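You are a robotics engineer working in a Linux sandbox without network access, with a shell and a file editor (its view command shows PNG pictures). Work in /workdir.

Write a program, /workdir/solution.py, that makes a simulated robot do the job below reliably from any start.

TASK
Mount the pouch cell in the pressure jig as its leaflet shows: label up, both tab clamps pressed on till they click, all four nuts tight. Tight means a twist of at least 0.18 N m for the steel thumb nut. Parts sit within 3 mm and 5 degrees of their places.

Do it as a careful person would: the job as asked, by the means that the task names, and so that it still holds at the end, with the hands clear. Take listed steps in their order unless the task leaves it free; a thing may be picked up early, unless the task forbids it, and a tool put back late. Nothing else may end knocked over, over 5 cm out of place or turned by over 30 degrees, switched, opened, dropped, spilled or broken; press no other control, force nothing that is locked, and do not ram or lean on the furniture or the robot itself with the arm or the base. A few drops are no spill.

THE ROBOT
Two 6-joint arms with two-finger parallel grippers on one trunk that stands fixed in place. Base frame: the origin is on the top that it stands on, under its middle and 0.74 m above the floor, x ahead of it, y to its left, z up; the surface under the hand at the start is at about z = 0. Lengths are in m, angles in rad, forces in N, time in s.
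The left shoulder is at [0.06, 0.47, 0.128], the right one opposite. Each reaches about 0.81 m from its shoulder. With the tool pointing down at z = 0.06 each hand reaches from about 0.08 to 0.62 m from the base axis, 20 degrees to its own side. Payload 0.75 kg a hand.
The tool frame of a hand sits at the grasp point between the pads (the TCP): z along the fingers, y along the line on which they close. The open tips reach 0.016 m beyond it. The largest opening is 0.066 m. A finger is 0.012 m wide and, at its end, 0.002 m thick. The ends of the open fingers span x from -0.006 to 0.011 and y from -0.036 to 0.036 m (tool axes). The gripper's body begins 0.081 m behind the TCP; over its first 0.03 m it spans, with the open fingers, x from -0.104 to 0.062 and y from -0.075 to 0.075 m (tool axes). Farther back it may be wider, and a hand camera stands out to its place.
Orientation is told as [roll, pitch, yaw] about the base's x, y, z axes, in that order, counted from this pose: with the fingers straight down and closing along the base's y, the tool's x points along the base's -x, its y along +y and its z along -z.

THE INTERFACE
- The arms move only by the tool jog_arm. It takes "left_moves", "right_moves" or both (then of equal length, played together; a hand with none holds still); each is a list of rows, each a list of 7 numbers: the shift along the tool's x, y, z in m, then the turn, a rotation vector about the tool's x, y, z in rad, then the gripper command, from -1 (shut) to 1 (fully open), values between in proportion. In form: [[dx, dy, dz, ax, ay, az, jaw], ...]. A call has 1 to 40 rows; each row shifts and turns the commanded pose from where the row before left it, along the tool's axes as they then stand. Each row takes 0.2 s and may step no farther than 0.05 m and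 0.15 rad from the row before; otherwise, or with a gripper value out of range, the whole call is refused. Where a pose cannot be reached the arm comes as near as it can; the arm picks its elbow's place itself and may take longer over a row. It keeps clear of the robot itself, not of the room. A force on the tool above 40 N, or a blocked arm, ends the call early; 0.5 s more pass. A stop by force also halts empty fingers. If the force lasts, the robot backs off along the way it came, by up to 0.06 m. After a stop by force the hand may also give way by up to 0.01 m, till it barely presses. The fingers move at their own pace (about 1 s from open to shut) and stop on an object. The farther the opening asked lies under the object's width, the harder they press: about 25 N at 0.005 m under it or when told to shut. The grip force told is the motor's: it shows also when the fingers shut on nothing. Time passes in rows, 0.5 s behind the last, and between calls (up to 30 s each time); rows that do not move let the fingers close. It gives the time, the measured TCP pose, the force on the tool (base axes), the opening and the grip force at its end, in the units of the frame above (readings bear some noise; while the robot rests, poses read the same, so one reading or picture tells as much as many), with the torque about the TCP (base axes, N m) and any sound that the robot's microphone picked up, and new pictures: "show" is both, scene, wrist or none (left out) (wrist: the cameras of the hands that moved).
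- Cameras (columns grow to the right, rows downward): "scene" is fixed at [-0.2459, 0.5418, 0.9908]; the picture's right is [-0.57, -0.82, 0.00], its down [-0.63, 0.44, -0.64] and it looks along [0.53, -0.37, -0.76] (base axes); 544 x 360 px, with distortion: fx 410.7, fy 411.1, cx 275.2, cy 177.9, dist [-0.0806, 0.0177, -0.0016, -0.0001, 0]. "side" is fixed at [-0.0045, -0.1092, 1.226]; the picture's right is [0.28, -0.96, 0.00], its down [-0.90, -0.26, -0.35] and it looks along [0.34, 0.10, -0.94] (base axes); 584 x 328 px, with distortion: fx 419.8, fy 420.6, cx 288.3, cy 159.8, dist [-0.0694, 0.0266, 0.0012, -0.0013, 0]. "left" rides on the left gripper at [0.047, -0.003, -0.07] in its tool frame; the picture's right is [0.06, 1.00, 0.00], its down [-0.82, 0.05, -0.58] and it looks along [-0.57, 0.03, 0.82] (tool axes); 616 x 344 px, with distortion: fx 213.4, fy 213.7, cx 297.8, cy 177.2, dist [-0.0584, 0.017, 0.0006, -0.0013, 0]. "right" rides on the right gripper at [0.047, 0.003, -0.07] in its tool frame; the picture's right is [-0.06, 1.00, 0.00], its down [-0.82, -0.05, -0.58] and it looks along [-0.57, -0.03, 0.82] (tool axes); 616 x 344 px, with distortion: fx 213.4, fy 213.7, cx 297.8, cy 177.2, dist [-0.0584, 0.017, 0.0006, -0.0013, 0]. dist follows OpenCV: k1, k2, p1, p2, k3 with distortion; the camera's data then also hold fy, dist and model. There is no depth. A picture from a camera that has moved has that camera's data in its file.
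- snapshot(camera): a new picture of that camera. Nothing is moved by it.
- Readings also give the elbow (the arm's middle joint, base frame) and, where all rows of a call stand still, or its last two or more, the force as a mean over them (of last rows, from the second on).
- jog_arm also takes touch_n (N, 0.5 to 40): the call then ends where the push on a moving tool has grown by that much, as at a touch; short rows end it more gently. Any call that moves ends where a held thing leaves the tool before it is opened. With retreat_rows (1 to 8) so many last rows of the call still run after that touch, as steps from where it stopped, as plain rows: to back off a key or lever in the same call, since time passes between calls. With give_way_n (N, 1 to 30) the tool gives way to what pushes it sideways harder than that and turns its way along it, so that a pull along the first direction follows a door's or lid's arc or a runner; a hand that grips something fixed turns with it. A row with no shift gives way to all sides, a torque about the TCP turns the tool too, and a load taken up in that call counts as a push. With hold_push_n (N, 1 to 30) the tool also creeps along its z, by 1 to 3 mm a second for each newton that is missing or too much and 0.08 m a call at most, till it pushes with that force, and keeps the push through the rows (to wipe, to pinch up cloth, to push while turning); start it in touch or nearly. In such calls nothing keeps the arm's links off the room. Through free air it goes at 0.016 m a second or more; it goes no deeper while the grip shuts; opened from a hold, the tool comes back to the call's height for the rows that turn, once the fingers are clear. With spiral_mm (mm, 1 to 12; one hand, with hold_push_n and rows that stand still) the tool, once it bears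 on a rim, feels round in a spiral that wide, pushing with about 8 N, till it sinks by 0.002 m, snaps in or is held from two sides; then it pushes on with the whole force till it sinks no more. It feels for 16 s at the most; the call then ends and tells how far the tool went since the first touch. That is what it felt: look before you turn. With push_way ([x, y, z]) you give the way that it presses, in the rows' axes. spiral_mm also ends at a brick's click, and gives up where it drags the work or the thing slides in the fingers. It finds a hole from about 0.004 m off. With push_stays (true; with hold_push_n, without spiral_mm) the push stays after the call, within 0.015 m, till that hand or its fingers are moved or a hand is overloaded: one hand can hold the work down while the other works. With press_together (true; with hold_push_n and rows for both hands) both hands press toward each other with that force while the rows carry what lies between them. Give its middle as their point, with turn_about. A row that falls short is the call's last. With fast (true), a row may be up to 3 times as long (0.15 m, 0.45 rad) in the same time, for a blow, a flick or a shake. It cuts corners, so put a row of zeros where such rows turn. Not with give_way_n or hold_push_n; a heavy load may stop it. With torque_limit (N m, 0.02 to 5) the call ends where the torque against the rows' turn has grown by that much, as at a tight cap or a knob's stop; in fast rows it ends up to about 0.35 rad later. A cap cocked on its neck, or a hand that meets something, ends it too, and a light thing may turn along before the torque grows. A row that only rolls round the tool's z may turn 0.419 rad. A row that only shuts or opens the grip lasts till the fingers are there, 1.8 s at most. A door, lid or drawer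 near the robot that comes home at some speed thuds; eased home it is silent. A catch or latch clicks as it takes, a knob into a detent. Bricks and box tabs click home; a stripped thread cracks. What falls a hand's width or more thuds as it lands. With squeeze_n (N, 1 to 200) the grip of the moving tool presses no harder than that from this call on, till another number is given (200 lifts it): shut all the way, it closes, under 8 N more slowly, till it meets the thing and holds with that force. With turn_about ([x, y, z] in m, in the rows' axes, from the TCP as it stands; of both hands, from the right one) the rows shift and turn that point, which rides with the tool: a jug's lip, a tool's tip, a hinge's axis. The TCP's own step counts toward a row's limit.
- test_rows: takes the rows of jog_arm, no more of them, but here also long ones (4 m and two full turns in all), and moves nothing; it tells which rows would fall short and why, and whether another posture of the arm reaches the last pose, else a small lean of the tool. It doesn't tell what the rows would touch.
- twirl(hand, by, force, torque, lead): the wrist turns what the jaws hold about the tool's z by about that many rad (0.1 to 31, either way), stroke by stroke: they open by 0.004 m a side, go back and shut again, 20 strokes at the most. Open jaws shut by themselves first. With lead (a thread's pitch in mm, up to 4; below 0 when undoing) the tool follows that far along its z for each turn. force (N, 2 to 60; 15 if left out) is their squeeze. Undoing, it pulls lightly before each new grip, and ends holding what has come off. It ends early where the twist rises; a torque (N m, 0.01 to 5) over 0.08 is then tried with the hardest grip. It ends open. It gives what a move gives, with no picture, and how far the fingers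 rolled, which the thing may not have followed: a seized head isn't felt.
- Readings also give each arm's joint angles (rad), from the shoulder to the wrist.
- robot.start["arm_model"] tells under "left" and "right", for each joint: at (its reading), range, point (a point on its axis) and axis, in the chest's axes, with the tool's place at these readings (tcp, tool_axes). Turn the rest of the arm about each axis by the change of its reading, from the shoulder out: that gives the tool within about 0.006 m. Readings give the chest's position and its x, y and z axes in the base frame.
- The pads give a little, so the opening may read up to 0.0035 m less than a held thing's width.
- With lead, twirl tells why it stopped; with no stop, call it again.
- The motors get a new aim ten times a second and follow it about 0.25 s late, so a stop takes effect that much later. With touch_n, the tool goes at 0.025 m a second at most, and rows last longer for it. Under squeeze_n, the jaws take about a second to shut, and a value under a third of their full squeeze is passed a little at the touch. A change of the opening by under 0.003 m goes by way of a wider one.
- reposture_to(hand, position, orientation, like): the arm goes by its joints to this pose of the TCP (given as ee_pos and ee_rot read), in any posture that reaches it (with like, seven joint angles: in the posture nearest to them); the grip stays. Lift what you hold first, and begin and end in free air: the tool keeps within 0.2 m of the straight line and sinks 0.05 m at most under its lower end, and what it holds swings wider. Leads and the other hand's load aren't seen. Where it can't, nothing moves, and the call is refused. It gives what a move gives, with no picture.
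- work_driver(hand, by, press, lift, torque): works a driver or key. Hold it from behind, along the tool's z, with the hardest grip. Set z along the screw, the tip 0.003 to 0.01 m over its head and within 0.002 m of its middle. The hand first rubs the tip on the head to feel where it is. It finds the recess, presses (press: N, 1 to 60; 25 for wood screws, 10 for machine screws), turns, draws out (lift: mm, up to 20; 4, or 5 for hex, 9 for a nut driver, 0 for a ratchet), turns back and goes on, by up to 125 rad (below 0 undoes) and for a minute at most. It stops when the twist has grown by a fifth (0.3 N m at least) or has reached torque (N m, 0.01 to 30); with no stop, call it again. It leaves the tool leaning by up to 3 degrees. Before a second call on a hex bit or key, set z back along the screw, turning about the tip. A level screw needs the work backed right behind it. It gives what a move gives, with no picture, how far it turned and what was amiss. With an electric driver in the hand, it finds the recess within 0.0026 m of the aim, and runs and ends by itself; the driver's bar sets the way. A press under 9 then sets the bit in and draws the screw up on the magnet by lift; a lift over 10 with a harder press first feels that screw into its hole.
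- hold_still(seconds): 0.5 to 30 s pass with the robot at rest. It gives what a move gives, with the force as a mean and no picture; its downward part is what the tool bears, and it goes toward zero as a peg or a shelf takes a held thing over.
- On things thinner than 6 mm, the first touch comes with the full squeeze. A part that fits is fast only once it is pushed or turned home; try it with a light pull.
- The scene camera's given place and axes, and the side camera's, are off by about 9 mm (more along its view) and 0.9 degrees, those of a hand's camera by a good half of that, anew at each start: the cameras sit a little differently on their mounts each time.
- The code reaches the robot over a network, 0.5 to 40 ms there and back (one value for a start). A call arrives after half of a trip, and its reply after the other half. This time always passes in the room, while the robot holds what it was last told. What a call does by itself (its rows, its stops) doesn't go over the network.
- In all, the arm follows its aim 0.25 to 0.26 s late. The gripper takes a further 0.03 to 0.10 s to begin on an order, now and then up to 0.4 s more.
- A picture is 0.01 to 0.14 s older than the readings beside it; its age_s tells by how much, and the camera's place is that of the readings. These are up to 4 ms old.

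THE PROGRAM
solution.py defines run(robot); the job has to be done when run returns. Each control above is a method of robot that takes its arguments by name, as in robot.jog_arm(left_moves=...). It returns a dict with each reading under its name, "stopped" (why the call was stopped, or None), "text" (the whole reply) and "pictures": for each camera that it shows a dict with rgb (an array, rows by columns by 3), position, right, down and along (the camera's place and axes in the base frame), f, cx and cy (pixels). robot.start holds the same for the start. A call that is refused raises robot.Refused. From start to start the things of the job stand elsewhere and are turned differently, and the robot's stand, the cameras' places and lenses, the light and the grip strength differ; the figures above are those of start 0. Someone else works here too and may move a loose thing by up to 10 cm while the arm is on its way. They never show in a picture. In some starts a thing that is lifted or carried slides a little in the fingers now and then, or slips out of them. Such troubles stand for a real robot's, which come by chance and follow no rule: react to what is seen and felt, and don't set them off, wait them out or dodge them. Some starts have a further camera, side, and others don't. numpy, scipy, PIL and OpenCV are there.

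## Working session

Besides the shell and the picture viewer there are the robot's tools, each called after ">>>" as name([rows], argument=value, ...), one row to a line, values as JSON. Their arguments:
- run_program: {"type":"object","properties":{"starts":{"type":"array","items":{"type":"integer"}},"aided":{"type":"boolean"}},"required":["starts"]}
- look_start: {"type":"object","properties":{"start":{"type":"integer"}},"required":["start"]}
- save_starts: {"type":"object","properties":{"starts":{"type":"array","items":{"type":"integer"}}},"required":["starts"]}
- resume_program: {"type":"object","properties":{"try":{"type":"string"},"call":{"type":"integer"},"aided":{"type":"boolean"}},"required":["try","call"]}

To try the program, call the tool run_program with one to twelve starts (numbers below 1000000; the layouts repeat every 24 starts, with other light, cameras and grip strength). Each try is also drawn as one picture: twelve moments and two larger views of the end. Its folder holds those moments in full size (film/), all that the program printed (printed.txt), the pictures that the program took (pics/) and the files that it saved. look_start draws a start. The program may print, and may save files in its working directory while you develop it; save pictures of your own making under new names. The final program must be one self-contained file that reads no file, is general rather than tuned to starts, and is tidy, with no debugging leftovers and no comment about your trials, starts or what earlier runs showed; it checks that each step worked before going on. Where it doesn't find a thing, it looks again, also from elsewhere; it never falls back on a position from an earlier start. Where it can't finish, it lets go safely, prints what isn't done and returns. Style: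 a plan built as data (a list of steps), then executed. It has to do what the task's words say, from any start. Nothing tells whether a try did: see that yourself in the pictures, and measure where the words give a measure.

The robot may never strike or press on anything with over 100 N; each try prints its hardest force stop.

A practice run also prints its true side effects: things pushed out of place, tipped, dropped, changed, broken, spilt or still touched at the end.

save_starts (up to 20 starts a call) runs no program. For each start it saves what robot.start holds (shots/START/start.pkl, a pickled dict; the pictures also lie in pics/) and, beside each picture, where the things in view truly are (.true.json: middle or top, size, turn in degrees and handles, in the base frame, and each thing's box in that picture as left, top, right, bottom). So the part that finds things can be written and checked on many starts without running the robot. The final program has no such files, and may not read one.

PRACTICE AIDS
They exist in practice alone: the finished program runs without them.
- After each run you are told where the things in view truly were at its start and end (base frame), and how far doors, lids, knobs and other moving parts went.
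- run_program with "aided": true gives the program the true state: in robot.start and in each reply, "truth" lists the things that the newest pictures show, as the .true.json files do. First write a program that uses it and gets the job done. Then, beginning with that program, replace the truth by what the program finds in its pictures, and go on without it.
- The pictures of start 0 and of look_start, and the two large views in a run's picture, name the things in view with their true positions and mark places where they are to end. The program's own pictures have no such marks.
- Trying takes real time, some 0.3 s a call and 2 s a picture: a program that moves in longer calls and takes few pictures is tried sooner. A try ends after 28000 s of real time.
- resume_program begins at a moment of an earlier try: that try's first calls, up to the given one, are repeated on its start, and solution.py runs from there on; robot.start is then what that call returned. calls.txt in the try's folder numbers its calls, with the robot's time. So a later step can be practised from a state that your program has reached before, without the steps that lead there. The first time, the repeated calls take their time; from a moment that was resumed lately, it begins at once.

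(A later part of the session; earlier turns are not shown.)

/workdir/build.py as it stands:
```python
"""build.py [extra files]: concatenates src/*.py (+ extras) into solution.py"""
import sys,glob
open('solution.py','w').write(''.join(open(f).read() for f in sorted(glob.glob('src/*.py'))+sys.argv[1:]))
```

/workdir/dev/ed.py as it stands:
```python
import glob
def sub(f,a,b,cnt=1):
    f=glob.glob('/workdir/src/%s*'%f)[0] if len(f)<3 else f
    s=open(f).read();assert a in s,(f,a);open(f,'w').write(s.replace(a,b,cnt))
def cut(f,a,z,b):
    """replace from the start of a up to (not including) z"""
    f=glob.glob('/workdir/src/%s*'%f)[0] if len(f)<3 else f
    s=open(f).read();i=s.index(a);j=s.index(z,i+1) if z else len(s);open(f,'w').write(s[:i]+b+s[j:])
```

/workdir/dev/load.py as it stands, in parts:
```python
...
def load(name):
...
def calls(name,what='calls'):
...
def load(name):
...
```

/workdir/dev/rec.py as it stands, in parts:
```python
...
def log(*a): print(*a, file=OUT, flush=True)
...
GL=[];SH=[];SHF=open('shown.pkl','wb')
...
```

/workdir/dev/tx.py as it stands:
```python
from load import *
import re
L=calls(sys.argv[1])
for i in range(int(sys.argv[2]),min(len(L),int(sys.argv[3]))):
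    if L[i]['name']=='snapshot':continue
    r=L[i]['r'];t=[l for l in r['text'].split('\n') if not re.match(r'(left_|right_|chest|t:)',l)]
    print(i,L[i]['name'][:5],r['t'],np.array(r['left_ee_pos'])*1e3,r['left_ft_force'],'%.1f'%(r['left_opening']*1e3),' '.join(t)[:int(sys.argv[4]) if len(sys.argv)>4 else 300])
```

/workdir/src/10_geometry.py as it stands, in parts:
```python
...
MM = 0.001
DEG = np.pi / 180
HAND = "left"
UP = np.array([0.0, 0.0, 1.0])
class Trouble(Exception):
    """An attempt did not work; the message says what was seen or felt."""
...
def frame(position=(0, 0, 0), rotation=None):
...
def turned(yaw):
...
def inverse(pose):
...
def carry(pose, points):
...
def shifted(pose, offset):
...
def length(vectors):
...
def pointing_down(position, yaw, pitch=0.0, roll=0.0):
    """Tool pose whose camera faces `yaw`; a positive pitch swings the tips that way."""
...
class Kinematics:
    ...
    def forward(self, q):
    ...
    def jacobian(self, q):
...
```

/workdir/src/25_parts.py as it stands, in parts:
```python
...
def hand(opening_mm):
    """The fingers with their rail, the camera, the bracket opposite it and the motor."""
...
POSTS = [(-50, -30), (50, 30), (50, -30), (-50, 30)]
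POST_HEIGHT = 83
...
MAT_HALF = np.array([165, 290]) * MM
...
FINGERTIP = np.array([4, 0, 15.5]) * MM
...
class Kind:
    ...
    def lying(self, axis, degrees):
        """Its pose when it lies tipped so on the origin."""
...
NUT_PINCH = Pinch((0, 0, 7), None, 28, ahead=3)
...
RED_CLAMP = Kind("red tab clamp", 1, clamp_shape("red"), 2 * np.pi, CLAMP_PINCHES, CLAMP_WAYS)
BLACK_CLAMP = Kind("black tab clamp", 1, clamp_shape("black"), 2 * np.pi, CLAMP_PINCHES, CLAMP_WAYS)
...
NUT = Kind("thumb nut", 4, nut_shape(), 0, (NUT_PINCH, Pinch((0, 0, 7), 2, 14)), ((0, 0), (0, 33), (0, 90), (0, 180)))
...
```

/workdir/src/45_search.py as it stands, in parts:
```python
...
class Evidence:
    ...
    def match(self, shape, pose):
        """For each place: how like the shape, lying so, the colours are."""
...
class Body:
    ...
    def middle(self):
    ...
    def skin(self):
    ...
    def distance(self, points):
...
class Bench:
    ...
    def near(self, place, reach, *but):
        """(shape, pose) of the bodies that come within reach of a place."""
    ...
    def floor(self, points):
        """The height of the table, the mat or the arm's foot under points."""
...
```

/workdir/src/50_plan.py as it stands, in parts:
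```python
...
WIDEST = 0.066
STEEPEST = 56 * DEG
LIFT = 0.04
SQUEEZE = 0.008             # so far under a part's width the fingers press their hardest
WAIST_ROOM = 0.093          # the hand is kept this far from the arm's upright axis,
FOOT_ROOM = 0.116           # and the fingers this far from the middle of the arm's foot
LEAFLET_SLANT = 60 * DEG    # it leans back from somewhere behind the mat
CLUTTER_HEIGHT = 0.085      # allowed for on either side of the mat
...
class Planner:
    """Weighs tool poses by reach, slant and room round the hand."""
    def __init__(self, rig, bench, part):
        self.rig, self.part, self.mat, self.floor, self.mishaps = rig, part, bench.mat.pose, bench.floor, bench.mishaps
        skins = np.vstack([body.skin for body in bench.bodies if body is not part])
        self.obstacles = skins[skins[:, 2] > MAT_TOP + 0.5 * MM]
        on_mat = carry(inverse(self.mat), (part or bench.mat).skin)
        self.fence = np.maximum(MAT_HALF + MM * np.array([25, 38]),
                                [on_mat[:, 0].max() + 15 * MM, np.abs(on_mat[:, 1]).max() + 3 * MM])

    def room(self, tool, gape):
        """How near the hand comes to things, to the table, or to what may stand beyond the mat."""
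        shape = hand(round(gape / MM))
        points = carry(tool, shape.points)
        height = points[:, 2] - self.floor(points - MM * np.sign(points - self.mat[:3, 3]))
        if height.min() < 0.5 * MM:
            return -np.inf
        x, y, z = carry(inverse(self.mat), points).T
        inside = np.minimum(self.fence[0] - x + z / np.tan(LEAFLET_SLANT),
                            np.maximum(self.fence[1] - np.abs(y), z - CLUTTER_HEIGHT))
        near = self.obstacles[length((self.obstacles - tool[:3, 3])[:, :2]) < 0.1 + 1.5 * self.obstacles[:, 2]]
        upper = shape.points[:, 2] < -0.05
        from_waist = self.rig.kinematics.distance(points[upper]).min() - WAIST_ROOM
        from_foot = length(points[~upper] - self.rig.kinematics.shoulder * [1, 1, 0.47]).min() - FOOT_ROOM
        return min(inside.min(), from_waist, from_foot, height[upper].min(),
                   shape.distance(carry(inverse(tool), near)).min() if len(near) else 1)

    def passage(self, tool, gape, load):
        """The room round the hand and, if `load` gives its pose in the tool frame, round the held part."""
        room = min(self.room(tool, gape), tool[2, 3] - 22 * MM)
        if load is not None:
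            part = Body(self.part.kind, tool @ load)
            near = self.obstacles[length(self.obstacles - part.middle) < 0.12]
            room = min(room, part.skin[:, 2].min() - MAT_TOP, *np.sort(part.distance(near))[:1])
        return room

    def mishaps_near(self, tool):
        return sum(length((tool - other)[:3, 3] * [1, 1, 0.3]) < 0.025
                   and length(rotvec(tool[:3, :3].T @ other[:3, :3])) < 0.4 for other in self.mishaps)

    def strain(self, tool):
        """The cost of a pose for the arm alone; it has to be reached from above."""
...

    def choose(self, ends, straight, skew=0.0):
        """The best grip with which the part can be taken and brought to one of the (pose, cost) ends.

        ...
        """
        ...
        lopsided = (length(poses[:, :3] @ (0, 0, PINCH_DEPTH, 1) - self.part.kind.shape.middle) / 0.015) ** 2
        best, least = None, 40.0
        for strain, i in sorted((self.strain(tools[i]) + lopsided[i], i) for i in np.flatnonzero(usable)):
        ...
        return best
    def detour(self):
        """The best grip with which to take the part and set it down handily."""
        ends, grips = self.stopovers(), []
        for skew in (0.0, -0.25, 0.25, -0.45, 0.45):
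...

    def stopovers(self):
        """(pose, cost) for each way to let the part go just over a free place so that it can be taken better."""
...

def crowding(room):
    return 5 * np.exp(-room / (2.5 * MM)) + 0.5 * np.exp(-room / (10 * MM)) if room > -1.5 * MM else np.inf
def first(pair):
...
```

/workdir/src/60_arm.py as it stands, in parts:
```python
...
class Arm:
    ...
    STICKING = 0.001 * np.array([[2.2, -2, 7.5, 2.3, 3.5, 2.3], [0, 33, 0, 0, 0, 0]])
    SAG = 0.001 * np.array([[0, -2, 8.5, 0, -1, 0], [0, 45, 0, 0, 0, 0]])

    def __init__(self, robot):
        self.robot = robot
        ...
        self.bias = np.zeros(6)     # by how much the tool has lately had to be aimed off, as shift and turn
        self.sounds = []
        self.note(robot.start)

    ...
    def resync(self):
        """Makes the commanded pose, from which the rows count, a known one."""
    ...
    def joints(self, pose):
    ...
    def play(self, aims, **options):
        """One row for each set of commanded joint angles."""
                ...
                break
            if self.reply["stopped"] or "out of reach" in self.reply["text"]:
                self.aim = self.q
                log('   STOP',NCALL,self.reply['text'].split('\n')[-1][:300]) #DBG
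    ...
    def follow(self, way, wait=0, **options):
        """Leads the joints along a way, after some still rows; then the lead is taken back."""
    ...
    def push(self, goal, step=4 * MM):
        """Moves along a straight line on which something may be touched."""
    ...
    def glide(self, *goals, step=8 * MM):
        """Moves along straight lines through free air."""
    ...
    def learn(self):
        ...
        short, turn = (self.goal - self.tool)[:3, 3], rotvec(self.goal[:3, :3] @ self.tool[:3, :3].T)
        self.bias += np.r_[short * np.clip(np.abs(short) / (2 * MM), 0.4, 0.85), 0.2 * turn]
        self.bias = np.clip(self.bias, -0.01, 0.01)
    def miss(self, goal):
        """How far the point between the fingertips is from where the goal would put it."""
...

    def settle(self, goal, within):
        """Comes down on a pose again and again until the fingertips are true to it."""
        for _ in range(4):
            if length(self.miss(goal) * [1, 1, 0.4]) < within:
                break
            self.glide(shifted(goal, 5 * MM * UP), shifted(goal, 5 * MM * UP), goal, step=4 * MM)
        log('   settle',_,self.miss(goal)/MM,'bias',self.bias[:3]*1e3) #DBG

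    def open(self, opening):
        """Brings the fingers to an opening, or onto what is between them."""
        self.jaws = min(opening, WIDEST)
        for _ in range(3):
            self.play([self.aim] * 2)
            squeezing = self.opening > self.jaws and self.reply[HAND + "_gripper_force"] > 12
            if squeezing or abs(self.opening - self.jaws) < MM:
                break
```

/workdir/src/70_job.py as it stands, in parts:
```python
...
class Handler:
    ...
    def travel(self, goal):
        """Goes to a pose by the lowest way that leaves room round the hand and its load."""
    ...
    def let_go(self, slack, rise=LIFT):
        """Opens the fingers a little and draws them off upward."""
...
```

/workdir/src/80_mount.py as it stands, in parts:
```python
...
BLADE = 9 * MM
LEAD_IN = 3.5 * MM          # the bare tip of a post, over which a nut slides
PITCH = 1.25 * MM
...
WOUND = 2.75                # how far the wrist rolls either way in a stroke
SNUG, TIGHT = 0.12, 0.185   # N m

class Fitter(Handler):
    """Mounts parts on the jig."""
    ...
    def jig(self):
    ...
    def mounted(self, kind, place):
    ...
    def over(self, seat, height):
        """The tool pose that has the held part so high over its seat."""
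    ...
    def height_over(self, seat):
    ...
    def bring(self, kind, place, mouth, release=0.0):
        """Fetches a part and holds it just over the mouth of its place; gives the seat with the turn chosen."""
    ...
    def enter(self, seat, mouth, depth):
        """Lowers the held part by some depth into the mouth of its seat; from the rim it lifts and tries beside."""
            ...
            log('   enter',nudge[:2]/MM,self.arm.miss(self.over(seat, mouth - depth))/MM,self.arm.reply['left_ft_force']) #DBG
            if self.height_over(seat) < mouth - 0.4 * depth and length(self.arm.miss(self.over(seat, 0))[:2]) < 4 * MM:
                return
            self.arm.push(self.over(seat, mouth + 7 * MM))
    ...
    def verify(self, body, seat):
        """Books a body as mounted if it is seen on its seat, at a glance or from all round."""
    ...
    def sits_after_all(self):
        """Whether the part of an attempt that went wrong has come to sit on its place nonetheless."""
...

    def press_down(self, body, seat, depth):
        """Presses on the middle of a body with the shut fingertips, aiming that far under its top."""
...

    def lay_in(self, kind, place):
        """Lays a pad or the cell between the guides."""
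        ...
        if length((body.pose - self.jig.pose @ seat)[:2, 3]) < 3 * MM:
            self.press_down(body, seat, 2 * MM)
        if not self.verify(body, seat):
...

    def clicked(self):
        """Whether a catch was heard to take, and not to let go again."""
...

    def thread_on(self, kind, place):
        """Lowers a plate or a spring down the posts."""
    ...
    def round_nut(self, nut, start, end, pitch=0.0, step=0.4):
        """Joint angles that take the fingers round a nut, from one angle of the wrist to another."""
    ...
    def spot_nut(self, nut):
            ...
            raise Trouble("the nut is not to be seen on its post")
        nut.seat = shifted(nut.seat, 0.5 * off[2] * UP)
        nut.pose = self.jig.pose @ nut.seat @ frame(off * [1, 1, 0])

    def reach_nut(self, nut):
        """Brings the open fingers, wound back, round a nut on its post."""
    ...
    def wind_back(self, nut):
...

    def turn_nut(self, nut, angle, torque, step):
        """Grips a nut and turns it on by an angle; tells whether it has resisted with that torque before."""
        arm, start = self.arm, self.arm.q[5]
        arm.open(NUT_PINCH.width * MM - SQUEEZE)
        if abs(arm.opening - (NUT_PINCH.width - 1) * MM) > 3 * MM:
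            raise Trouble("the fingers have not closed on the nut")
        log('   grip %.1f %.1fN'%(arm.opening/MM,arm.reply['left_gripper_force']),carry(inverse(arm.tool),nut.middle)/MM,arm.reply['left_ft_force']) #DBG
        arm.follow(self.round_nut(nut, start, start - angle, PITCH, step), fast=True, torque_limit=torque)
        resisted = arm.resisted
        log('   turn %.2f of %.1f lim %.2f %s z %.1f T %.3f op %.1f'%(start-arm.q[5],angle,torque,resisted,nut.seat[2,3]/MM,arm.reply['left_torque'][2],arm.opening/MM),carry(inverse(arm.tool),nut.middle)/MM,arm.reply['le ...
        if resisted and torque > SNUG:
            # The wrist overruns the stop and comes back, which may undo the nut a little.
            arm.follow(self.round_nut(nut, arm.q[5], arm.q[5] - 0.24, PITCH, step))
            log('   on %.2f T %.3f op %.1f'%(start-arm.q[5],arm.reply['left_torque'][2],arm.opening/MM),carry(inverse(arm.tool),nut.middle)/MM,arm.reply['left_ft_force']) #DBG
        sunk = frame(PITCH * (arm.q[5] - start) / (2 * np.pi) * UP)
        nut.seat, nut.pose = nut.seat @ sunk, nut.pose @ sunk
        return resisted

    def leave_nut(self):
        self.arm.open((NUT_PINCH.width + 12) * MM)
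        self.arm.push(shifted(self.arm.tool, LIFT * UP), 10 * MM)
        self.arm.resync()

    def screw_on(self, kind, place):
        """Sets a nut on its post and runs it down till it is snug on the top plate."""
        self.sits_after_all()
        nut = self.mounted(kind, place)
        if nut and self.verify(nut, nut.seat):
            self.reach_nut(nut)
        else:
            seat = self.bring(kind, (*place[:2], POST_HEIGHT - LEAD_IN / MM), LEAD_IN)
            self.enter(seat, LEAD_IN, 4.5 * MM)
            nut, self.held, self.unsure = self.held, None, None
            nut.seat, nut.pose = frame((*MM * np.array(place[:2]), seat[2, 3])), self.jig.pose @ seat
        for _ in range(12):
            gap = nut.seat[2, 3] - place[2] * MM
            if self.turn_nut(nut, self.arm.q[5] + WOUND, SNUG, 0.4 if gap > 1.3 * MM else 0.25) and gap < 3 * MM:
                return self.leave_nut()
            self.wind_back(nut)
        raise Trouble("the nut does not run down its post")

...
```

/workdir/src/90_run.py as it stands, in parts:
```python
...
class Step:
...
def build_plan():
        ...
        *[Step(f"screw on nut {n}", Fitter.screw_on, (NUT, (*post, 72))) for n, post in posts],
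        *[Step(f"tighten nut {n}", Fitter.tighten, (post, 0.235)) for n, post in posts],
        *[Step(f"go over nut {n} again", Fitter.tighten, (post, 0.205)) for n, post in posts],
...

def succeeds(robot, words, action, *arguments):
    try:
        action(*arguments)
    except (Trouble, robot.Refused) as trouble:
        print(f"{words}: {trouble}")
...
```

```bash
cd /workdir && ./st 031 9; cat dev/tl.py dev/sh.py dev/det.py | head -90
```

```text
## 031_start52 == press on the black clamp [117] 184.8 21:59
 press on the black clamp there is no way to grip the black tab clamp [247] [clip_on, bring, fetch]
 press on the black clamp there is no way to grip the black tab clamp [351] [clip_on, bring, fetch]
 press on the black clamp there is no way to grip the black tab clamp [455] [clip_on, bring, fetch]
 press on the black clamp there is no way to grip the black tab clamp [558] [clip_on, bring, fetch]
 press on the black clamp there is no way to grip the black tab clamp [660] [clip_on, bring, fetch]
## 031_start53 == lay in the lower pad [37] 35.4 21:58
 lay in the lower pad the held thing left the tool [55] [lay_in, bring, glide]
 lay in the lower pad the silicone pad does not lie flat between the guides [151] [lay_in]
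 lay in the lower pad the force on the tool passed its limit at 44 N  [181] [lay_in, take, settle, glide]
 lay in the lower pad the force on the tool passed its limit at 52 N  [203] [lay_in, take, settle, glide]
 lay in the lower pad the fingers do not get down round the silicone pad [228] [lay_in, take]
## 031_start54 == ALL DONE [905] 1550.0 22:28
 press on the black clamp there is no way to grip the black tab clamp [169] [clip_on, bring, fetch]
 put on spring 3 the fingers do not get down round the spring [362] [thread_on, take]
   HEARD [pop] [609]
## 031_start55 == ALL DONE [909] 1534.1 22:27
 screw on nut 4 the held thing left the tool [671] [screw_on, take, glide]
## 031_start56 == ALL DONE [958] 1566.7 22:28
 lay in the lower pad the silicone pad is no longer where it was [45] [lay_in, take, confirm]
 press on the red clamp the red tab clamp has not clicked onto its terminal [180] [clip_on]
 press on the red clamp the red tab clamp has not clicked onto its terminal [234] [clip_on]
   HEARD [pop] [686]
## 031_start57 == screw on nut 4 [711] 1169.1 22:19
 put on spring 2 the fingers do not get down round the spring [278] [thread_on, take]
 screw on nut 1 the thumb nut is no longer where it was [491] [screw_on, take, confirm]
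   HEARD [pop] [626]
 screw on nut 4 out of reach [761] [screw_on, take, travel, swing]
 screw on nut 4 out of reach [778] [screw_on, take, travel, swing]
 screw on nut 4 out of reach [795] [screw_on, take, travel, swing]
 screw on nut 4 out of reach [812] [screw_on, take, travel, swing]
 screw on nut 4 out of reach [829] [screw_on, take, travel, swing]
## 031_start59 == ALL DONE [994] 1638.4 22:31
 press on the black clamp the black tab clamp is no longer where it was [138] [clip_on, take, confirm]
 put on spring 1 the spring has turned too far in the fingers [331] [thread_on, enter, sight]
   HEARD [pop] [639]
## 031_start61 == lay in the cell, label up [64] 103.5 21:58
 lay in the cell, label up the pouch cell does not lie flat between the guides [113] [lay_in]
 lay in the cell, label up the force on the tool passed its limit at 53 N  [143] [lay_in, take, settle, glide]
 lay in the cell, label up the force on the tool passed its limit at 43 N  [167] [lay_in, take, settle, glide]
 lay in the cell, label up the force on the tool passed its limit at 49 N  [189] [lay_in, take, settle, glide]
 lay in the cell, label up the fingers do not get down round the pouch cell [216] [lay_in, take]
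## 031_start63 == press on the black clamp [163] 249.8 21:59
 lay in the lower pad the silicone pad is no longer where it was [45] [lay_in, take, confirm]
 press on the black clamp the black tab clamp is no longer where it was [171] [clip_on, take, confirm]
 press on the black clamp the force on the tool passed its limit at 41 N  [200] [clip_on, set_down, travel, swing]
 get clear the force on the tool passed its limit at 40 N  [203] [recover, recover, set_down, travel, swing]
 get clear the force on the tool passed its limit at 40 N  [206] [recover, recover, set_down, travel, swing]
 get clear the force on the tool passed its limit at 40 N  [209] [recover, recover, set_down, travel, swing]
## 031_start69 == go over nut 2 again [847] 1406.2 22:23
 put on spring 3 the fingers do not get down round the spring [354] [thread_on, take]
   HEARD [pop] [617]
 go over nut 2 again out of reach [864] [tighten, open, play]
 go over nut 2 again out of reach [882] [tighten, open, play]
 go over nut 2 again out of reach [901] [tighten, open, play]
 go over nut 2 again out of reach [919] [tighten, open, play]
 go over nut 2 again out of reach [939] [tighten, open, play]
## 031_start70 == screw on nut 4 [739] 1221.6 22:20
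 lay in the lower pad out of reach [46] [lay_in, take, glide]
 lay in the cell, label up out of reach [116] [lay_in, take, travel, swing]
 lay in the cell, label up out of reach [133] [lay_in, take, travel, swing]
   HEARD [pop] [661]
 screw on nut 4 the thumb nut is no longer where it was [747] [screw_on, take, confirm]
 screw on nut 4 no loose thumb nut is in sight [879] [screw_on, find]
 screw on nut 4 no loose thumb nut is in sight [1016] [screw_on, find]
 screw on nut 4 no loose thumb nut is in sight [1148] [screw_on, find]
 screw on nut 4 no loose thumb nut is in sight [1287] [screw_on, find]
## 031_start71 == press on the red clamp [89] 142.1 21:58
 press on the red clamp there is no way to grip the red tab clamp [183] [clip_on, bring, fetch]
 press on the red clamp there is no way to grip the red tab clamp [289] [clip_on, bring, fetch]
 press on the red clamp there is no way to grip the red tab clamp [393] [clip_on, bring, fetch]
 press on the red clamp there is no way to grip the red tab clamp [498] [clip_on, bring, fetch]
 press on the red clamp there is no way to grip the red tab clamp [599] [clip_on, bring, fetch]
from load import *
# tl.py run from to names: truth timeline (changes only)
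L=calls(sys.argv[1]);last={}
for i in range(int(sys.argv[2]),min(len(L),int(sys.argv[3]))):
    if L[i]['name']!='snapshot':continue
    o=[]
    for t in L[i]['r'].get('truth') or []:
        if any(k in t['name'] for k in sys.argv[4].split(',')):
            v=(*[round(x*1e3) for x in t['centre']],round(t['yaw']));k=t['name']
            if v not in last.setdefault(k,[])[-(4 if 'spring' in k or 'nut' in k else 2 if 'pad' in k else 1):]: o.append('%s %s'%(k.replace('black ','b').replace('steel thumb ','').replace('blue ','')[:8],str(v).replace(' ','')));last[k].append(v)
    if o: print(i,L[i]['tag'][-12:],*o)
from load import *
# sh.py run [tag substring | from-to calls] [size] [full]
KN={k.name:k for k in KINDS+[MAT]}
def dbg(n):
    D=pickle.load(open(glob.glob(f'runs/{n}/state*.pkl')[0],'rb'));D['SH']=calls(n,'shown');st=pickle.load(open(f'runs/{n}/calls.pkl','rb'))['r'];rig=Rig(st);rig.adopt(D['errors']);rig.stand=D['stand'];rig.gains=D['gains'];S=[]
    for c,tag,rgb,q,op,B in D['SH']:
        v=View.__new__(View);v.rig,v.q,v.opening,v.rgb=rig,q,op,cv2.imdecode(rgb,1);v.place();v.call=c;v.tag=tag;v.items=[(KN[a].shape,P) for a,P in B];v.names=[a for a,P in B];S.append(v)
    return rig,S,D
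if __name__=='__main__':
    ims=[];size=int(sys.argv[3]) if len(sys.argv)>3 else 150;full=len(sys.argv)>4
    for n in sys.argv[1].split(','):
      rig,S,D=dbg(n);a=sys.argv[2] if len(sys.argv)>2 else ''
      for v in S:
        if (int(a.split('-')[0])<=v.call<=int(a.split('-')[1]) if '-' in a else a in v.tag):
            im=draw(v,v.items,1,False) if full else draw(v,v.items,3,size=size);cv2.putText(im,str(v.call),(2,12),0,.4,(0,255,255));ims.append(im)
    mont(ims,'v/a.png',2 if full else 1500//size)
from load import *
G=pickle.load(open('v/G.pkl','rb'))
NAMES={'jig base':(JIG,(0,-22.5,33.5)),'silicone pad':(PAD,(0,0,4)),'pouch cell':(CELL,(0,-18,5)),'pressure plate':(PRESSURE_PLATE,(0,0,13.5)),'black top plate':(TOP_PLATE,(0,0,15)),'blue spring':(SPRING,(0,0,15)),'steel thumb nut':(NUT,(0,0,7)),'red tab clamp':(RED_CLAMP,(0,0,4.5)),'black tab clamp':(BLACK_CLAMP,(0,0,4.5))}
def truths(n):
    import json
    s=int(n.split('start')[1])%24;T=[]
    for f in glob.glob(f'/workdir/shots/{s}/pics/*.true.json'):
        j=json.load(open(f));j=j if isinstance(j,list) else [v for v in j.values() if isinstance(v,list) and v and isinstance(v[0],dict)][0]
        for t in j:
            if t['name'] in NAMES and not any(u['name']==t['name'] and u['centre']==t['centre'] for u in T):T.append(t)
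    return T
def one(n):
    rig,V,L=loadc(n,0);J=[v for v in V if v.tag=='survey'];t0=time.time()
    B=Bench(level_on_mat(rig,J),rig.kinematics.shoulder);g=rig.stand@G[n][0]
    E=Evidence(J,*WORK_AREA);t1=time.time();out=[];sc=[];T=truths(n)
    for k in KINDS:
        B.search(k,E,J);got=B.loose(k);rej=[b.score for b in B.last if b not in got and all(o.distance(b.middle[None])[0]>.002 for o in B.bodies[1:])]
        sc.append('%s%d:%02d/%02d'%(k.name[:3],len(got),100*min([b.score for b in got]+[.99]),100*max(rej+[0])))
    for t in T:
        k,o=NAMES[t['name']];c=carry(g,np.array(t['centre']));D=[(length(carry(b.pose,np.array(o)*MM)-c),b) for b in B.loose(k)]
        d,b=min(D,key=lambda x:x[0]) if D else (9,None)
        if b: tilt=np.arccos(b.pose[2,2] if k.period else abs(b.pose[2,2]))/DEG;tt=t['tilt'] if k.period else min(t['tilt'],180-t['tilt']);dy=wrap((np.arctan2(b.pose[1,0],b.pose[0,0])-np.arctan2(g[1,0],g[0,0])-t['yaw']*DEG)*2*np.pi/k.period)*k.period/2/np.pi/DEG if k.period and tt<60 else 0
        if d>.004 or abs(tilt-tt)>9 or abs(dy)>8: out.append('%s(%d,%d)T%d d%.0f'%(k.name[:3],t['centre'][0]*1e3,t['centre'][1]*1e3,t['tilt'],d*1000)+(' t%.0f y%.0f s%.2f'%(tilt,dy,b.score) if d<.02 else ''))
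    pickle.dump((rig.stand,[(b.kind.name,b.pose) for b in B.bodies]),open(f'v/det2_{n}.pkl','wb'))
    z=carry(g,np.array([[.05,0,0],[.05,.45,0],[.6,-.1,0],[.6,.45,0]]))[:,2]*1e3
    print(n[9:],'%.0f+%.0fs z%.1f..%.1f'%(t1-t0,time.time()-t1,z.min(),z.max()),' '.join(sc[3:]),'|','; '.join(out),flush=True)
if __name__=='__main__':
    import multiprocessing as mp
    N=[n for n in G if n>'007' and (len(sys.argv)<2 or n[9:] in sys.argv[1:])]
    with mp.Pool(2) as p: p.map(one,N,1)
```

```bash
cd /workdir && ./lg 031_start53 'lay in the lower' 'TROUBLE.*flat' | head -30; python dev/tx.py 031_start53 49 56 400 | cut -c1-330;  python dev/tx.py 031_start55 668 672 400| cut -c1-330; python - <<'E'
import re,glob
for r in sorted(glob.glob('runs/031*')):
    o=[];n=0
    for l in open(r+'/log.txt'):
        m=re.match(r'\s+hold \[(.*?)\] \[(.*?)\] (\S+) .*\[(\d+)\]',l)
        if m:
            a=list(map(float,m[1].split()));b=list(map(float,m[2].split()));n+=1
            if max(map(abs,a))>2.2 or max(map(abs,b))>9:o.append((a,b,m[3],m[4]))
    print(r,n,len(o),*o[:5])
E
```

```text
== lay in the lower pad [37] 35.4 21:58
 inspect silicone pad [273.5 438.   10.7] moved [ 0.2  0.1 -0.1] lean 0 score 0.46
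 plan 0.1 None
  confirm [ 0.2 -0.2  0.1] 0.52
  confirm [-0.1  0.1 -0. ] 0.61
   settle 1 [0.3 0.1 0.7] bias [-0.3  0.5 -0.7]
  closed 48.8 32.7N
  hold [-0.1  0.  -4.6] [2.4 0.  0.1] 0.60/0.60 n1 open 48.8 [52]
  hold [-0.  -0.2 -0.3] [ 0.   0.9 -0.2] 0.70/0.70 n1 open 48.8 [54]
  bare 0.31
  jig [ 0.1  0.1 -0. ] [-0. -0. -0.] 0.52 0.52 0.52
   STOP [55] stopped in row 14 (left hand): the held thing left the tool; the commanded pose is now the measured one
TROUBLE lay in the lower pad the arm did not get through: stopped in row 14 (left hand): the held thing left the tool; the commanded pose is now the measured one [55] ['lay_in', 'bring', 'glide', 'follow', 'play']
  jig [ 0.1 -0.1  0. ] [-0.  -0.  -0.1] 0.36 0.36 0.36
  jig [-0. -0.  0.] [-0.  -0.   0.1] 0.28 0.28 0.28
 VERIFY 1 [ 1.1 -0.3  0.6] [0.6 0.3 1.8] 0.15 [67]
  jig [0.1 0.  0. ] [-0. -0. -0.] 0.34 0.34 0.34
 VERIFY 3 [0.6 0.3 1.3] [-0.6 -3.8 -0.3] 0.12 [73]
 inspect silicone pad [321.8 206.6   9.7] moved [0. 0. 0.] lean 0 score 0.00
 inspect silicone pad [138.8 349.5   9.5] moved [ 0.2 -0.3  0.3] lean 0 score 0.39
 plan None (2.3, 10)
  confirm [0.1 0.1 0.1] 0.35
  confirm [ 0.4 -0.3  0. ] 0.34
   settle 1 [-0.2  0.3 -0.5] bias [-0.1  0.8 -0.6]
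  closed 48.8 32.1N
  hold [-0.1 -0.1 -7.5] [-7.4 -0.6  0.2] 0.81/0.38 n20 open 48.8 [94]
  hold [ 0.1 -0.2 -0.5] [-1.4 -0.3 -0.2] 0.80/0.80 n1 open 48.8 [96]
 inspect silicone pad [159.6 270.1   4.4] moved [ 0.2  0.2 -0.4] lean 0 score 0.52
 plan 0.1 None
  confirm [-0.3 -0.5 -0. ] 0.74
49 jog_a 81.0 [271.3 440.8  23.1] [-2.2, 0.1, 0.4] 66.0 left joints allow a turn about the tool's z of: [3.142, -2.793]
50 jog_a 82.9 [271.4 440.7  23.2] [-3.1, 1.5, 0.8] 48.8 left joints allow a turn about the tool's z of: [3.142, -2.793]
51 jog_a 85.0 [271.7 441.2  60.2] [2.3, -1.0, 0.0] 48.8 left joints allow a turn about the tool's z of: [3.142, -2.793]
53 jog_a 89.0 [342.5 212.4 148. ] [-0.9, 0.6, -2.0] 48.8 left joints allow a turn about the tool's z of: [3.84, -2.094]
55 jog_a 92.6 [321.7 211.2  77.7] [1.8, -1.3, -2.3] 42.0 left joints allow a turn about the tool's z of: [3.84, -2.094] stopped in row 14 (left hand): the held thing left the tool; the commanded pose is now the measured one
668 jog_a 1111.0 [87.8  7.1 21. ] [1.4, -0.5, 1.9] 43.0 left joints allow a turn about the tool's z of: [0.349, -1.396]
669 jog_a 1113.2 [86.5  7.1 21.5] [0.2, 0.8, -1.2] 42.9 left joints allow a turn about the tool's z of: [0.349, -1.396]
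670 jog_a 1115.0 [86.7  6.  21.5] [1.5, -3.7, 0.7] 24.9 left joints allow a turn about the tool's z of: [2.269, -2.094]
671 jog_a 1117.5 [86.3  6.4 57.1] [-1.0, 5.2, -1.1] 20.0 left joints allow a turn about the tool's z of: [3.84, -2.094] stopped in row 8 (left hand): the held thing left the tool; the commanded pose is now the measured one
runs/031_start52 49 1 ([1.5, 1.5, -0.9], [0.5, -14.0, -1.3], '0.26/0.11', '171')
runs/031_start53 7 2 ([-0.1, 0.0, -4.6], [2.4, 0.0, 0.1], '0.60/0.60', '52') ([-0.1, -0.1, -7.5], [-7.4, -0.6, 0.2], '0.81/0.38', '94')
runs/031_start54 58 1 ([-0.2, 0.3, -2.8], [1.9, 0.2, 0.4], '0.65/0.65', '75')
runs/031_start55 53 2 ([-0.3, 2.7, -1.1], [2.1, 0.0, -1.0], '0.51/0.51', '106') ([0.0, 0.1, -5.1], [-0.0, 0.0, 0.0], '0.74/0.74', '459')
runs/031_start56 63 1 ([-1.0, -0.8, -3.2], [-7.2, 0.2, 0.1], '0.84/0.55', '78')
runs/031_start57 54 0
runs/031_start59 67 2 ([0.0, 0.2, -2.7], [-1.2, -14.6, -1.3], '0.78/0.49', '236') ([-2.1, -1.3, 0.9], [-6.4, 10.9, -0.0], '0.72/0.46', '324')
runs/031_start61 6 0
runs/031_start63 12 1 ([-0.2, 1.6, -2.4], [2.0, -21.1, -1.8], '0.48/0.36', '199')
runs/031_start69 57 0
runs/031_start70 56 0
runs/031_start71 46 1 ([-0.1, -0.1, -2.7], [1.8, 0.6, -0.4], '0.68/0.68', '54')
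```

```bash
cd /workdir && cat > dev/g1.py <<'E'
from load import *
for n,c in (('031_start54',362),('031_start57',278),('031_start69',354)):
    L=calls(n);GL=pickle.load(open(f'/workdir/runs/{n}/dbg.pkl','rb'))['GL'];t=L[c]['r']['t']
    for g in GL:
        if t-16<g[4]<=t: print(n,g[0],'miss',g[1]/MM,'bias',g[2]*1e3,'q',list(np.round(g[3],3).tolist()))
E
python dev/g1.py
```

```text
031_start54 1 miss [ 0.8 -0.8  0.5] bias [-0.5  1.6  1.9  0.5 -1.  -0.8] q [0.917, 1.006, 0.614, -0.091, 0.93, 0.224]
031_start54 1 miss [0.6 0.8 1.3] bias [-0.8  1.9  1.7  0.5 -1.3 -1. ] q [0.917, 1.011, 0.667, -0.101, 0.874, 0.236]
031_start54 3 miss [-0.  -0.7  1.9] bias [-1.   1.6  0.9 -0.2 -1.3 -1.6] q [0.917, 1.016, 0.668, -0.096, 0.866, 0.239]
031_start54 3 miss [-1.2  1.2 -7.1] bias [-1.   1.9 -0.7  0.6 -1.4 -2.4] q [0.917, 1.02, 0.688, -0.098, 0.852, 0.236]
031_start54 3 miss [ 0.4  0.  -1.7] bias [-0.4  1.2  5.3 -0.7 -2.1 -2.3] q [0.917, 1.029, 0.651, -0.099, 0.881, 0.234]
031_start54 3 miss [ 0.9 -0.8  7.1] bias [-0.6  1.3  6.6 -2.3 -2.5 -2.6] q [0.917, 1.016, 0.651, -0.096, 0.883, 0.234]
031_start57 1 miss [-1.4  0.9 -1.5] bias [ 1.1  0.1 -0.1  0.8 -0.  -1.3] q [0.799, 0.973, 0.725, 0.119, 0.771, -0.103]
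031_start57 1 miss [-1.4 -0.1  2. ] bias [ 2.1 -0.2  1.  -0.2 -1.1 -1.7] q [0.798, 0.993, 0.742, 0.127, 0.734, -0.115]
031_start57 3 miss [-1.4 -0.4 -1.3] bias [ 3.  -0.2 -0.7 -0.9 -2.4 -1.1] q [0.799, 1.002, 0.747, 0.127, 0.724, -0.117]
031_start57 3 miss [ 2.4 -0.2  0.3] bias [ 3.8 -0.   0.  -1.9 -3.3 -0.2] q [0.794, 1.009, 0.731, 0.128, 0.724, -0.115]
031_start57 3 miss [-0.5  0.1 -3.2] bias [ 1.8  0.1 -0.1 -1.4 -3.4 -0.5] q [0.797, 1.002, 0.754, 0.126, 0.712, -0.113]
031_start57 3 miss [ 1.1 -0.5  8.4] bias [ 2.   0.   2.6 -1.6 -4.  -0.5] q [0.797, 0.993, 0.736, 0.12, 0.732, -0.113]
031_start69 1 miss [1.3 1.  1.7] bias [-0.4  0.6 -3.1  3.1 -3.6  0.7] q [1.07, 0.969, 0.572, 0.002, 1.628, -0.326]
031_start69 1 miss [-0.7  0.5  1.8] bias [-1.2  0.1 -4.5  2.7 -3.4  0.3] q [1.072, 0.969, 0.638, 0.005, 1.563, -0.324]
031_start69 3 miss [-0.6  0.4 -5.2] bias [-1.  -0.1 -6.   2.3 -3.9  0.1] q [1.072, 0.985, 0.644, 0.004, 1.548, -0.324]
031_start69 3 miss [-0.  -0.4 -1.4] bias [-0.8 -0.2 -1.6  1.  -4.9 -0. ] q [1.072, 0.984, 0.632, 0.005, 1.557, -0.325]
031_start69 3 miss [-1.   1.2 -1.9] bias [-0.8 -0.  -0.6  0.5 -5.5 -0.2] q [1.072, 0.981, 0.64, 0.004, 1.558, -0.324]
031_start69 3 miss [-0.3 -0.2  5.5] bias [-0.3 -0.6  1.  -1.3 -6.5 -0.4] q [1.072, 0.975, 0.626, 0.004, 1.569, -0.324]
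```

```bash
cd /workdir && cp -r src src_old3 && cat > dev/e1.py <<'E'
from ed import *
# arm
sub('60','''        self.sounds = []
''','''        self.catches = 0            # how many catches have been heard to take and not to let go again
''')
sub('60','''        self.sounds += re.findall(r"\\w+", " ".join(re.findall(r"heard: (.*)", reply["text"])))
''','''        for sound in re.findall("snap|click|pop", " ".join(re.findall("heard: .*", reply["text"]))):
            self.catches += -1 if sound == "pop" else 1
''')
sub('60','''            if self.reply["stopped"] or "out of reach" in self.reply["text"]:
''','''            short = np.array(re.findall(r"short by ([\\d.]+) m and ([\\d.]+) rad", self.reply["text"]), float)
            if self.reply["stopped"] or (short.reshape(-1, 2) > [2 * MM, 0.1]).any():
''')
sub('60','''np.clip(np.abs(short) / (2 * MM), 0.4, 0.85)''','''np.clip(np.abs(short) / (2 * MM), 0.4, [0.85, 0.85, 0.6])''')
cut('60','    def settle(','    def open(','''    def settle(self, goal, within):
        """Comes down on a pose again and again until the fingertips are true to it."""
        for allowed in within * np.array([1, 1, 1.15, 1.3, 1.6, 2, 2.4]):
            if length(self.miss(goal) * [1, 1, 0.4]) < allowed:
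                break
            self.glide(shifted(goal, 5 * MM * UP), shifted(goal, 5 * MM * UP), goal, step=4 * MM)
            if self.miss(goal)[2] > 3 * MM and self.reply[HAND + "_ft_force"][2] > 9:
                raise Trouble("the hand comes down on something")
        log('   settle','%.1f'%(allowed/MM),self.miss(goal)/MM,'bias',self.bias[:3]*1e3) #DBG

    def press(self, force):
        """Bears straight down on what the tool touches, with about that many newtons more."""
        load = -force * self.rig.kinematics.jacobian(self.q)[2] / self.STIFFNESS
        self.play([self.aim + share * load for share in (0.33, 0.67, 1, 1)])

''')
sub('60','''[0, 45, 0, 0, 0, 0]])
''','''[0, 45, 0, 0, 0, 0]])
    STIFFNESS = np.array([280, 280, 280, 100, 100, 18])     # N m a rad
''')
# planner
cut('50','WAIST_ROOM =','LEAFLET_SLANT','''WAIST_ROOM = 0.075          # the open hand is kept this far from the arm's upright axis,
FOOT_ROOM = 0.115, 0.093    # and out of a drum of this radius and height round it
''')
sub('50','''        if height.min() < 0.5 * MM:
            return -np.inf
''','''        q = self.rig.joints(tool, 0.0)
        if q is None or height.min() < 0.5 * MM:
            return -np.inf
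''')
cut('50','        upper = shape.points[:, 2] < -0.05','    def passage','''        spread = carry(self.rig.kinematics.forward(q), hand(round(WIDEST / MM)).points)
        radii = self.rig.kinematics.distance(spread)
        from_foot = np.maximum(radii - FOOT_ROOM[0], spread[:, 2] - FOOT_ROOM[1]).min()
        return min(inside.min(), radii.min() - WAIST_ROOM, from_foot, height[shape.points[:, 2] < -0.05].min(),
                   shape.distance(carry(inverse(tool), near)).min() if len(near) else 1,
                   *(solid.distance(carry(inverse(pose), points[shape.points[:, 2] > -0.02])).min()
                     for solid, pose in self.bench.near(tool[:3, 3], 0.04, self.part, self.bench.mat)))

''')
sub('50','''        self.rig, self.part, self.mat, self.floor, self.mishaps = rig, part, bench.mat.pose, bench.floor, bench.mishaps
''','''        self.rig, self.bench, self.part, self.mat, self.floor = rig, bench, part, bench.mat.pose, bench.floor
''')
sub('50','for other in self.mishaps)','for other in self.bench.mishaps)')
sub('50','ends, grips = self.stopovers(), []','ends, grips = self.stopovers(next(self.free_spots())), []')
cut('50','    def stopovers(','def crowding','''    def stopovers(self, spot, *more):
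        """(pose, cost) for each way to let the part go just over a spot so that it can be taken better."""
        kind = self.part.kind
        (axis, handiest), *others = kind.ways
        ways = [(kind.lying(axis, degrees), 0) for degrees in {0, handiest / 2, handiest, 180 * kind.flips}]
        ways += [(kind.lying(*way), 16) for way in others if way[1] < 180]
        return [(frame(spot + MM * UP) @ turned(yaw) @ pose, cost)
                for pose, cost in [*ways, *more] for yaw in np.arange(0, 360, 30) * DEG]

    def landing(self, grip):
        """The best pose in which to set the part down as it is now held."""
        as_held = shifted(self.part.pose, -np.array([*self.part.middle[:2], self.part.skin[:, 2].min()]))
        best, least = None, np.inf
        for spot in self.free_spots():
            options = []
            for end, cost in self.stopovers(spot, (as_held, 25)):
                lowest = carry(end @ grip.hold, hand(round(grip.width / MM) + 4).points)[:, 2].min()
                drop = max(0, spot[2] + MM - lowest)
                options.append((cost + drop / MM + self.strain(end @ grip.hold), shifted(end, drop * UP)))
            for cost, end in sorted(options, key=first):
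                if cost < least and (cost := cost + crowding(self.room(end @ grip.hold, grip.width + 4 * MM))) < least:
                    best, least = end, cost
            if least < 25:
                break
        if best is None:
            raise Trouble(f"there is no room to set the {self.part.kind.name} down")
        return best

    def free_spots(self):
        """A few level places within easy reach, far from all things and near the part; the best first."""
        grid = np.array([[x, y, 0] for x in np.arange(0.1, 0.5, 0.01) for y in np.arange(0, 0.48, 0.01)])
        gap = cKDTree(self.obstacles[:, :2]).query(grid[:, :2])[0]
        tall = cKDTree(self.obstacles[self.obstacles[:, 2] > 0.05, :2]).query(grid[:, :2])[0]
        edge = np.abs((np.abs(carry(inverse(self.mat), grid)[:, :2]) - MAT_HALF).max(1))
        reach = self.rig.kinematics.distance(grid)
        worth = (np.minimum(gap, 0.06) + 0.5 * np.minimum(tall, 0.12) - 0.06 * length(grid - self.part.middle)
                 - (edge < 0.028) - (reach > 0.5) - (reach < 0.22))
        for _ in range(3):
            spot = grid[np.argmax(worth)]
            yield spot + self.floor(spot) * UP
            worth -= length(grid - spot) < 0.05


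''')
sub('50','best, least = None, 40.0','best, least = None, 50.0')
# mount
sub('80','''            if self.height_over(seat) < mouth - 0.4 * depth and length(self.arm.miss(self.over(seat, 0))[:2]) < 4 * MM:
''','''            short = self.arm.miss(self.over(seat, mouth - depth))
            if short[2] < 2.8 * MM and length(short[:2]) < 4 * MM:
''')
cut('80','    def press_down(','    def lay_in(','''    def press_down(self, body, seat, force):
        """Presses on the middle of a body with the shut fingertips."""
        top = self.jig.pose @ seat @ frame(body.kind.shape.skin[:, 2].max() * UP)
        touch = Planner(self.rig, self.bench, body).poke(top)
        self.arm.open(POKING)
        self.travel(shifted(touch, 30 * MM * UP))
        self.arm.glide(shifted(touch, 10 * MM * UP))
        self.arm.push(shifted(touch, -MM * UP), 2 * MM)
        self.arm.press(force)
        log('   pressed',self.arm.miss(touch)/MM,self.arm.reply['left_ft_force']) #DBG
        self.arm.push(shifted(touch, 70 * MM * UP), 10 * MM)

''')
sub('50','''    def choose(self''','''    def poke(self, top):
        """The best tool pose that has the shut fingertips on a spot."""
        tools = [top @ pointing_down(np.zeros(3), yaw, pitch) @ frame(-FINGERTIP)
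                 for yaw in np.arange(0, 360, 45) * DEG for pitch in (0, -0.2, 0.2)]
        cost, tool = min(((self.strain(tool) + crowding(self.room(tool, POKING)), tool) for tool in tools), key=first)
        if cost == np.inf:
            raise Trouble(f"there is no room to press on the {self.part.kind.name}")
        return tool

    def choose(self''')
sub('50','''STEEPEST =''','''POKING = 0.004              # the opening with which the fingertips press on something
STEEPEST =''')
sub('80','self.press_down(body, seat, 2 * MM)','self.press_down(body, seat, 3)')
cut('80','    def clicked(','    def thread_on(','''    def clicked(self, kind):
        """Whether as many catches hold as there are clamps on with this one."""
        others = [body for body in self.bench.bodies if body.kind in {RED_CLAMP, BLACK_CLAMP} - {kind}]
        return self.arm.catches > sum(body.seat is not None for body in others)

    def clip_on(self, kind, place):
        """Presses a clamp onto its terminal till it clicks."""
        if self.clicked(kind) and self.sits_after_all():
            return
        seat = self.bring(kind, place, BLADE)
        body = self.held
        self.enter(seat, BLADE, 6.5 * MM)
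        self.arm.push(self.over(seat, -1.5 * MM), 2 * MM)
        log('   clip',self.arm.miss(self.over(seat,0))/MM,self.arm.reply['left_ft_force']) #DBG
        for _ in range(3):
            if not self.clicked(kind):
                self.arm.press(4)
                log('   clip +',self.arm.miss(self.over(seat,0))/MM,self.arm.reply['left_ft_force']) #DBG
        self.let_go(8 * MM, 50 * MM)
        for force in (10, 18):
            if not self.clicked(kind):
                self.press_down(body, seat, force)
        if not self.clicked(kind) or not self.verify(body, seat):
            raise Trouble(f"the {kind.name} has not clicked onto its terminal")

    def keep_clipped(self):
        """Presses the clamps home again if a catch has been heard to let go."""
        clamps = [body for body in self.bench.bodies if body.kind in (RED_CLAMP, BLACK_CLAMP)]
        for force, clamp in itertools.product((10, 18), clamps):
            if self.arm.catches < len(clamps):
                self.press_down(clamp, clamp.seat, force)
        if self.arm.catches < len(clamps):
            raise Trouble("a clamp has let go and does not click again")

''')
sub('80','''        nut.seat = shifted(nut.seat, 0.5 * off[2] * UP)
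''','''        if abs(off[2]) > 1.8 * MM:      # for less, the count of turns tells its height better
            nut.seat = shifted(nut.seat, 0.7 * off[2] * UP)
''')
cut('80','    def turn_nut(',None,'''    def turn_nut(self, nut, angle, torque, step):
        """Grips a nut and turns it on by an angle; gives the angle at which it resisted that torque, or infinity."""
        arm, start = self.arm, self.arm.q[5]
        arm.open(NUT_PINCH.width * MM - SQUEEZE)
        if abs(arm.opening - (NUT_PINCH.width - 1) * MM) > 3 * MM:
            raise Trouble("the fingers have not closed on the nut")
        log('   grip %.1f %.1fN'%(arm.opening/MM,arm.reply['left_gripper_force']),carry(inverse(arm.tool),nut.middle)/MM,arm.reply['left_ft_force']) #DBG
        arm.follow(self.round_nut(nut, start, start - angle, PITCH, step), fast=True, torque_limit=torque)
        free = start - arm.q[5] if arm.resisted else np.inf
        log('   turn',nut.seat[:2,3]/MM,'%.2f of %.1f lim %.2f %s z %.2f T %.3f op %.1f'%(start-arm.q[5],angle,torque,arm.resisted,nut.seat[2,3]/MM,arm.reply['left_torque'][2],arm.opening/MM),carry(inverse(arm.tool),nut.middle)/MM,arm.reply['left_ft_force']) #DBG
        if arm.resisted and torque > SNUG:
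            # The wrist overruns the stop and comes back, which may undo the nut a little.
            way = self.round_nut(nut, arm.q[5], arm.q[5] - 0.24, PITCH, step)
            arm.play([arm.aim + q - way[0] for q in way[1:]])
            log('   on %.2f T %.3f op %.1f'%(start-arm.q[5],arm.reply['left_torque'][2],arm.opening/MM),carry(inverse(arm.tool),nut.middle)/MM,arm.reply['left_ft_force']) #DBG
        sunk = frame(PITCH * (arm.q[5] - start) / (2 * np.pi) * UP)
        nut.seat, nut.pose = nut.seat @ sunk, nut.pose @ sunk
        return free

    def leave_nut(self):
        self.arm.open((NUT_PINCH.width + 12) * MM)
        self.arm.push(shifted(self.arm.tool, LIFT * UP), 10 * MM)
        self.arm.resync()

    def screw_on(self, kind, place):
        """Sets a nut on its post and runs it down to just over the top plate, which is to stay level."""
        self.sits_after_all()
        nut = self.mounted(kind, place)
        if nut and self.verify(nut, nut.seat):
            self.reach_nut(nut)
        else:
            seat = self.bring(kind, (*place[:2], POST_HEIGHT - LEAD_IN / MM), LEAD_IN)
            self.enter(seat, LEAD_IN, 4.5 * MM)
            nut, self.held, self.unsure = self.held, None, None
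            nut.seat, nut.pose = frame((*MM * np.array(place[:2]), seat[2, 3])), self.jig.pose @ seat
        for _ in range(12):
            left = angle_to(nut, place) - SLACK
            stroke = np.clip(left, 0.1, self.arm.q[5] + WOUND)
            resisted = self.turn_nut(nut, stroke, SNUG, 0.4 if left > 5 else 0.25) < np.inf
            if left < stroke + 0.3 or resisted and left < 6:
                return self.leave_nut()
            self.wind_back(nut)
        raise Trouble("the nut does not run down its post")

    def tighten(self, places):
        """Gives the nuts a short stroke each, round after round, till in one round all resist almost at once."""
        due = places
        for torque in np.linspace(*TIGHT, 20).tolist():
            free = []
            for place in due:
                nut = self.mounted(NUT, place)
                self.reach_nut(nut)
                stroke = np.clip(0.3 * angle_to(nut, place) + 1, 0.8, 2.2)
                free.append(self.turn_nut(nut, stroke, torque, 0.07 * stroke / 0.8))
                self.leave_nut()
            if due == places and max(free) < 0.4:
                return print(f"All four nuts resist a twist of {torque:.2f} N m.")
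            due = [place for place, angle in zip(due, free) if angle == np.inf] or places
        raise Trouble("the nuts do not get tight")


def angle_to(nut, place):
    """How far a nut has to be turned to come down to a place."""
    return 2 * np.pi * (nut.seat[2, 3] - place[2] * MM) / PITCH
''')
sub('80','SNUG, TIGHT = 0.12, 0.185   # N m','''SLACK = 4.0                 # so many rad short of the top plate a nut is left until all are on
SNUG = 0.12                 # N m
TIGHT = 0.24, 0.19          # N m, in the first and in the last round: weak fingers slip before the first''')
cut('90','        *[Step(f"tighten nut','    ]\n\n\ndef succeeds','''        Step("tighten the nuts crosswise", Fitter.tighten, ([(*post, 72) for post in POSTS],)),
        Step("see that both clamps hold", Fitter.keep_clipped),
''')
E
cd dev && python e1.py && cd .. && python build.py dev/rec.py && python dev/lint.py; ls runs/031_start54/state* runs/031_start55/state* | tr '\n' ' '; grep '^==' runs/031_start55/log.txt | tail -14 | head -6; for r in runs/031*; do echo $r $(grep closed $r/log.txt | head -1); done
```

```text
undefined {} unused ['LOG']
runs/031_start54/state113.pkl runs/031_start54/state163.pkl runs/031_start54/state235.pkl runs/031_start54/state262.pkl runs/031_start54/state291.pkl runs/031_start54/state318.pkl runs/031_start54/state347.pkl runs/031_start54/state37.pkl runs/031_start54/state424.pkl runs/031_start54/state475.pkl runs/031_start54/state511.pkl runs/031_start54/state573.pkl runs/031_start54/state624.pkl runs/031_start54/state675.pkl runs/031_start54/state753.pkl runs/031_start54/state766.pkl runs/031_start54/state799.pkl runs/031_start54/state824.pkl runs/031_start54/state841.pkl runs/031_start54/state854.pkl runs/031_start54/state87.pkl runs/031_start54/state875.pkl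 runs/031_start54/state892.pkl runs/031_start54/state905.pkl runs/031_start55/state115.pkl runs/031_start55/state244.pkl runs/031_start55/state271.pkl runs/031_start55/state300.pkl runs/031_start55/state329.pkl runs/031_start55/state359.pkl runs/031_start55/state37.pkl runs/031_start55/state389.pkl runs/031_start55/state439.pkl runs/031_start55/state470.pkl runs/031_start55/state527.pkl runs/031_start55/state581.pkl runs/031_start55/state63.pkl runs/031_start55/state654.pkl runs/031_start55/state758.pkl runs/031_start55/state773.pkl runs/031_start55/state802.pkl runs/031_start55/state831.pkl runs/031_start55/state848.pkl runs/031_start55/state861.pkl runs/031_start55/state882.pkl runs/031_start55/state89.pkl runs/031_start55/state896.pkl runs/031_start55/state909.pkl == put on the top plate [439] 650.7 22:08
== screw on nut 1 [470] 695.9 22:09
== screw on nut 2 [527] 823.9 22:12
== screw on nut 3 [581] 934.3 22:14
== screw on nut 4 [654] 1084.7 22:17
== tighten nut 1 [758] 1297.5 22:21
runs/031_start52 closed 49.0 25.0N
runs/031_start53 closed 48.8 32.7N
runs/031_start54 closed 58.8 32.3N
runs/031_start55 closed 48.7 32.2N
runs/031_start56 closed 49.1 21.7N
runs/031_start57 closed 58.8 32.5N
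runs/031_start59 closed 48.8 32.3N
runs/031_start61 closed 49.1 29.4N
runs/031_start63 closed 49.1 21.0N
runs/031_start69 closed 48.9 32.5N
runs/031_start70 closed 58.9 25.4N
runs/031_start71 closed 48.7 32.2N
```

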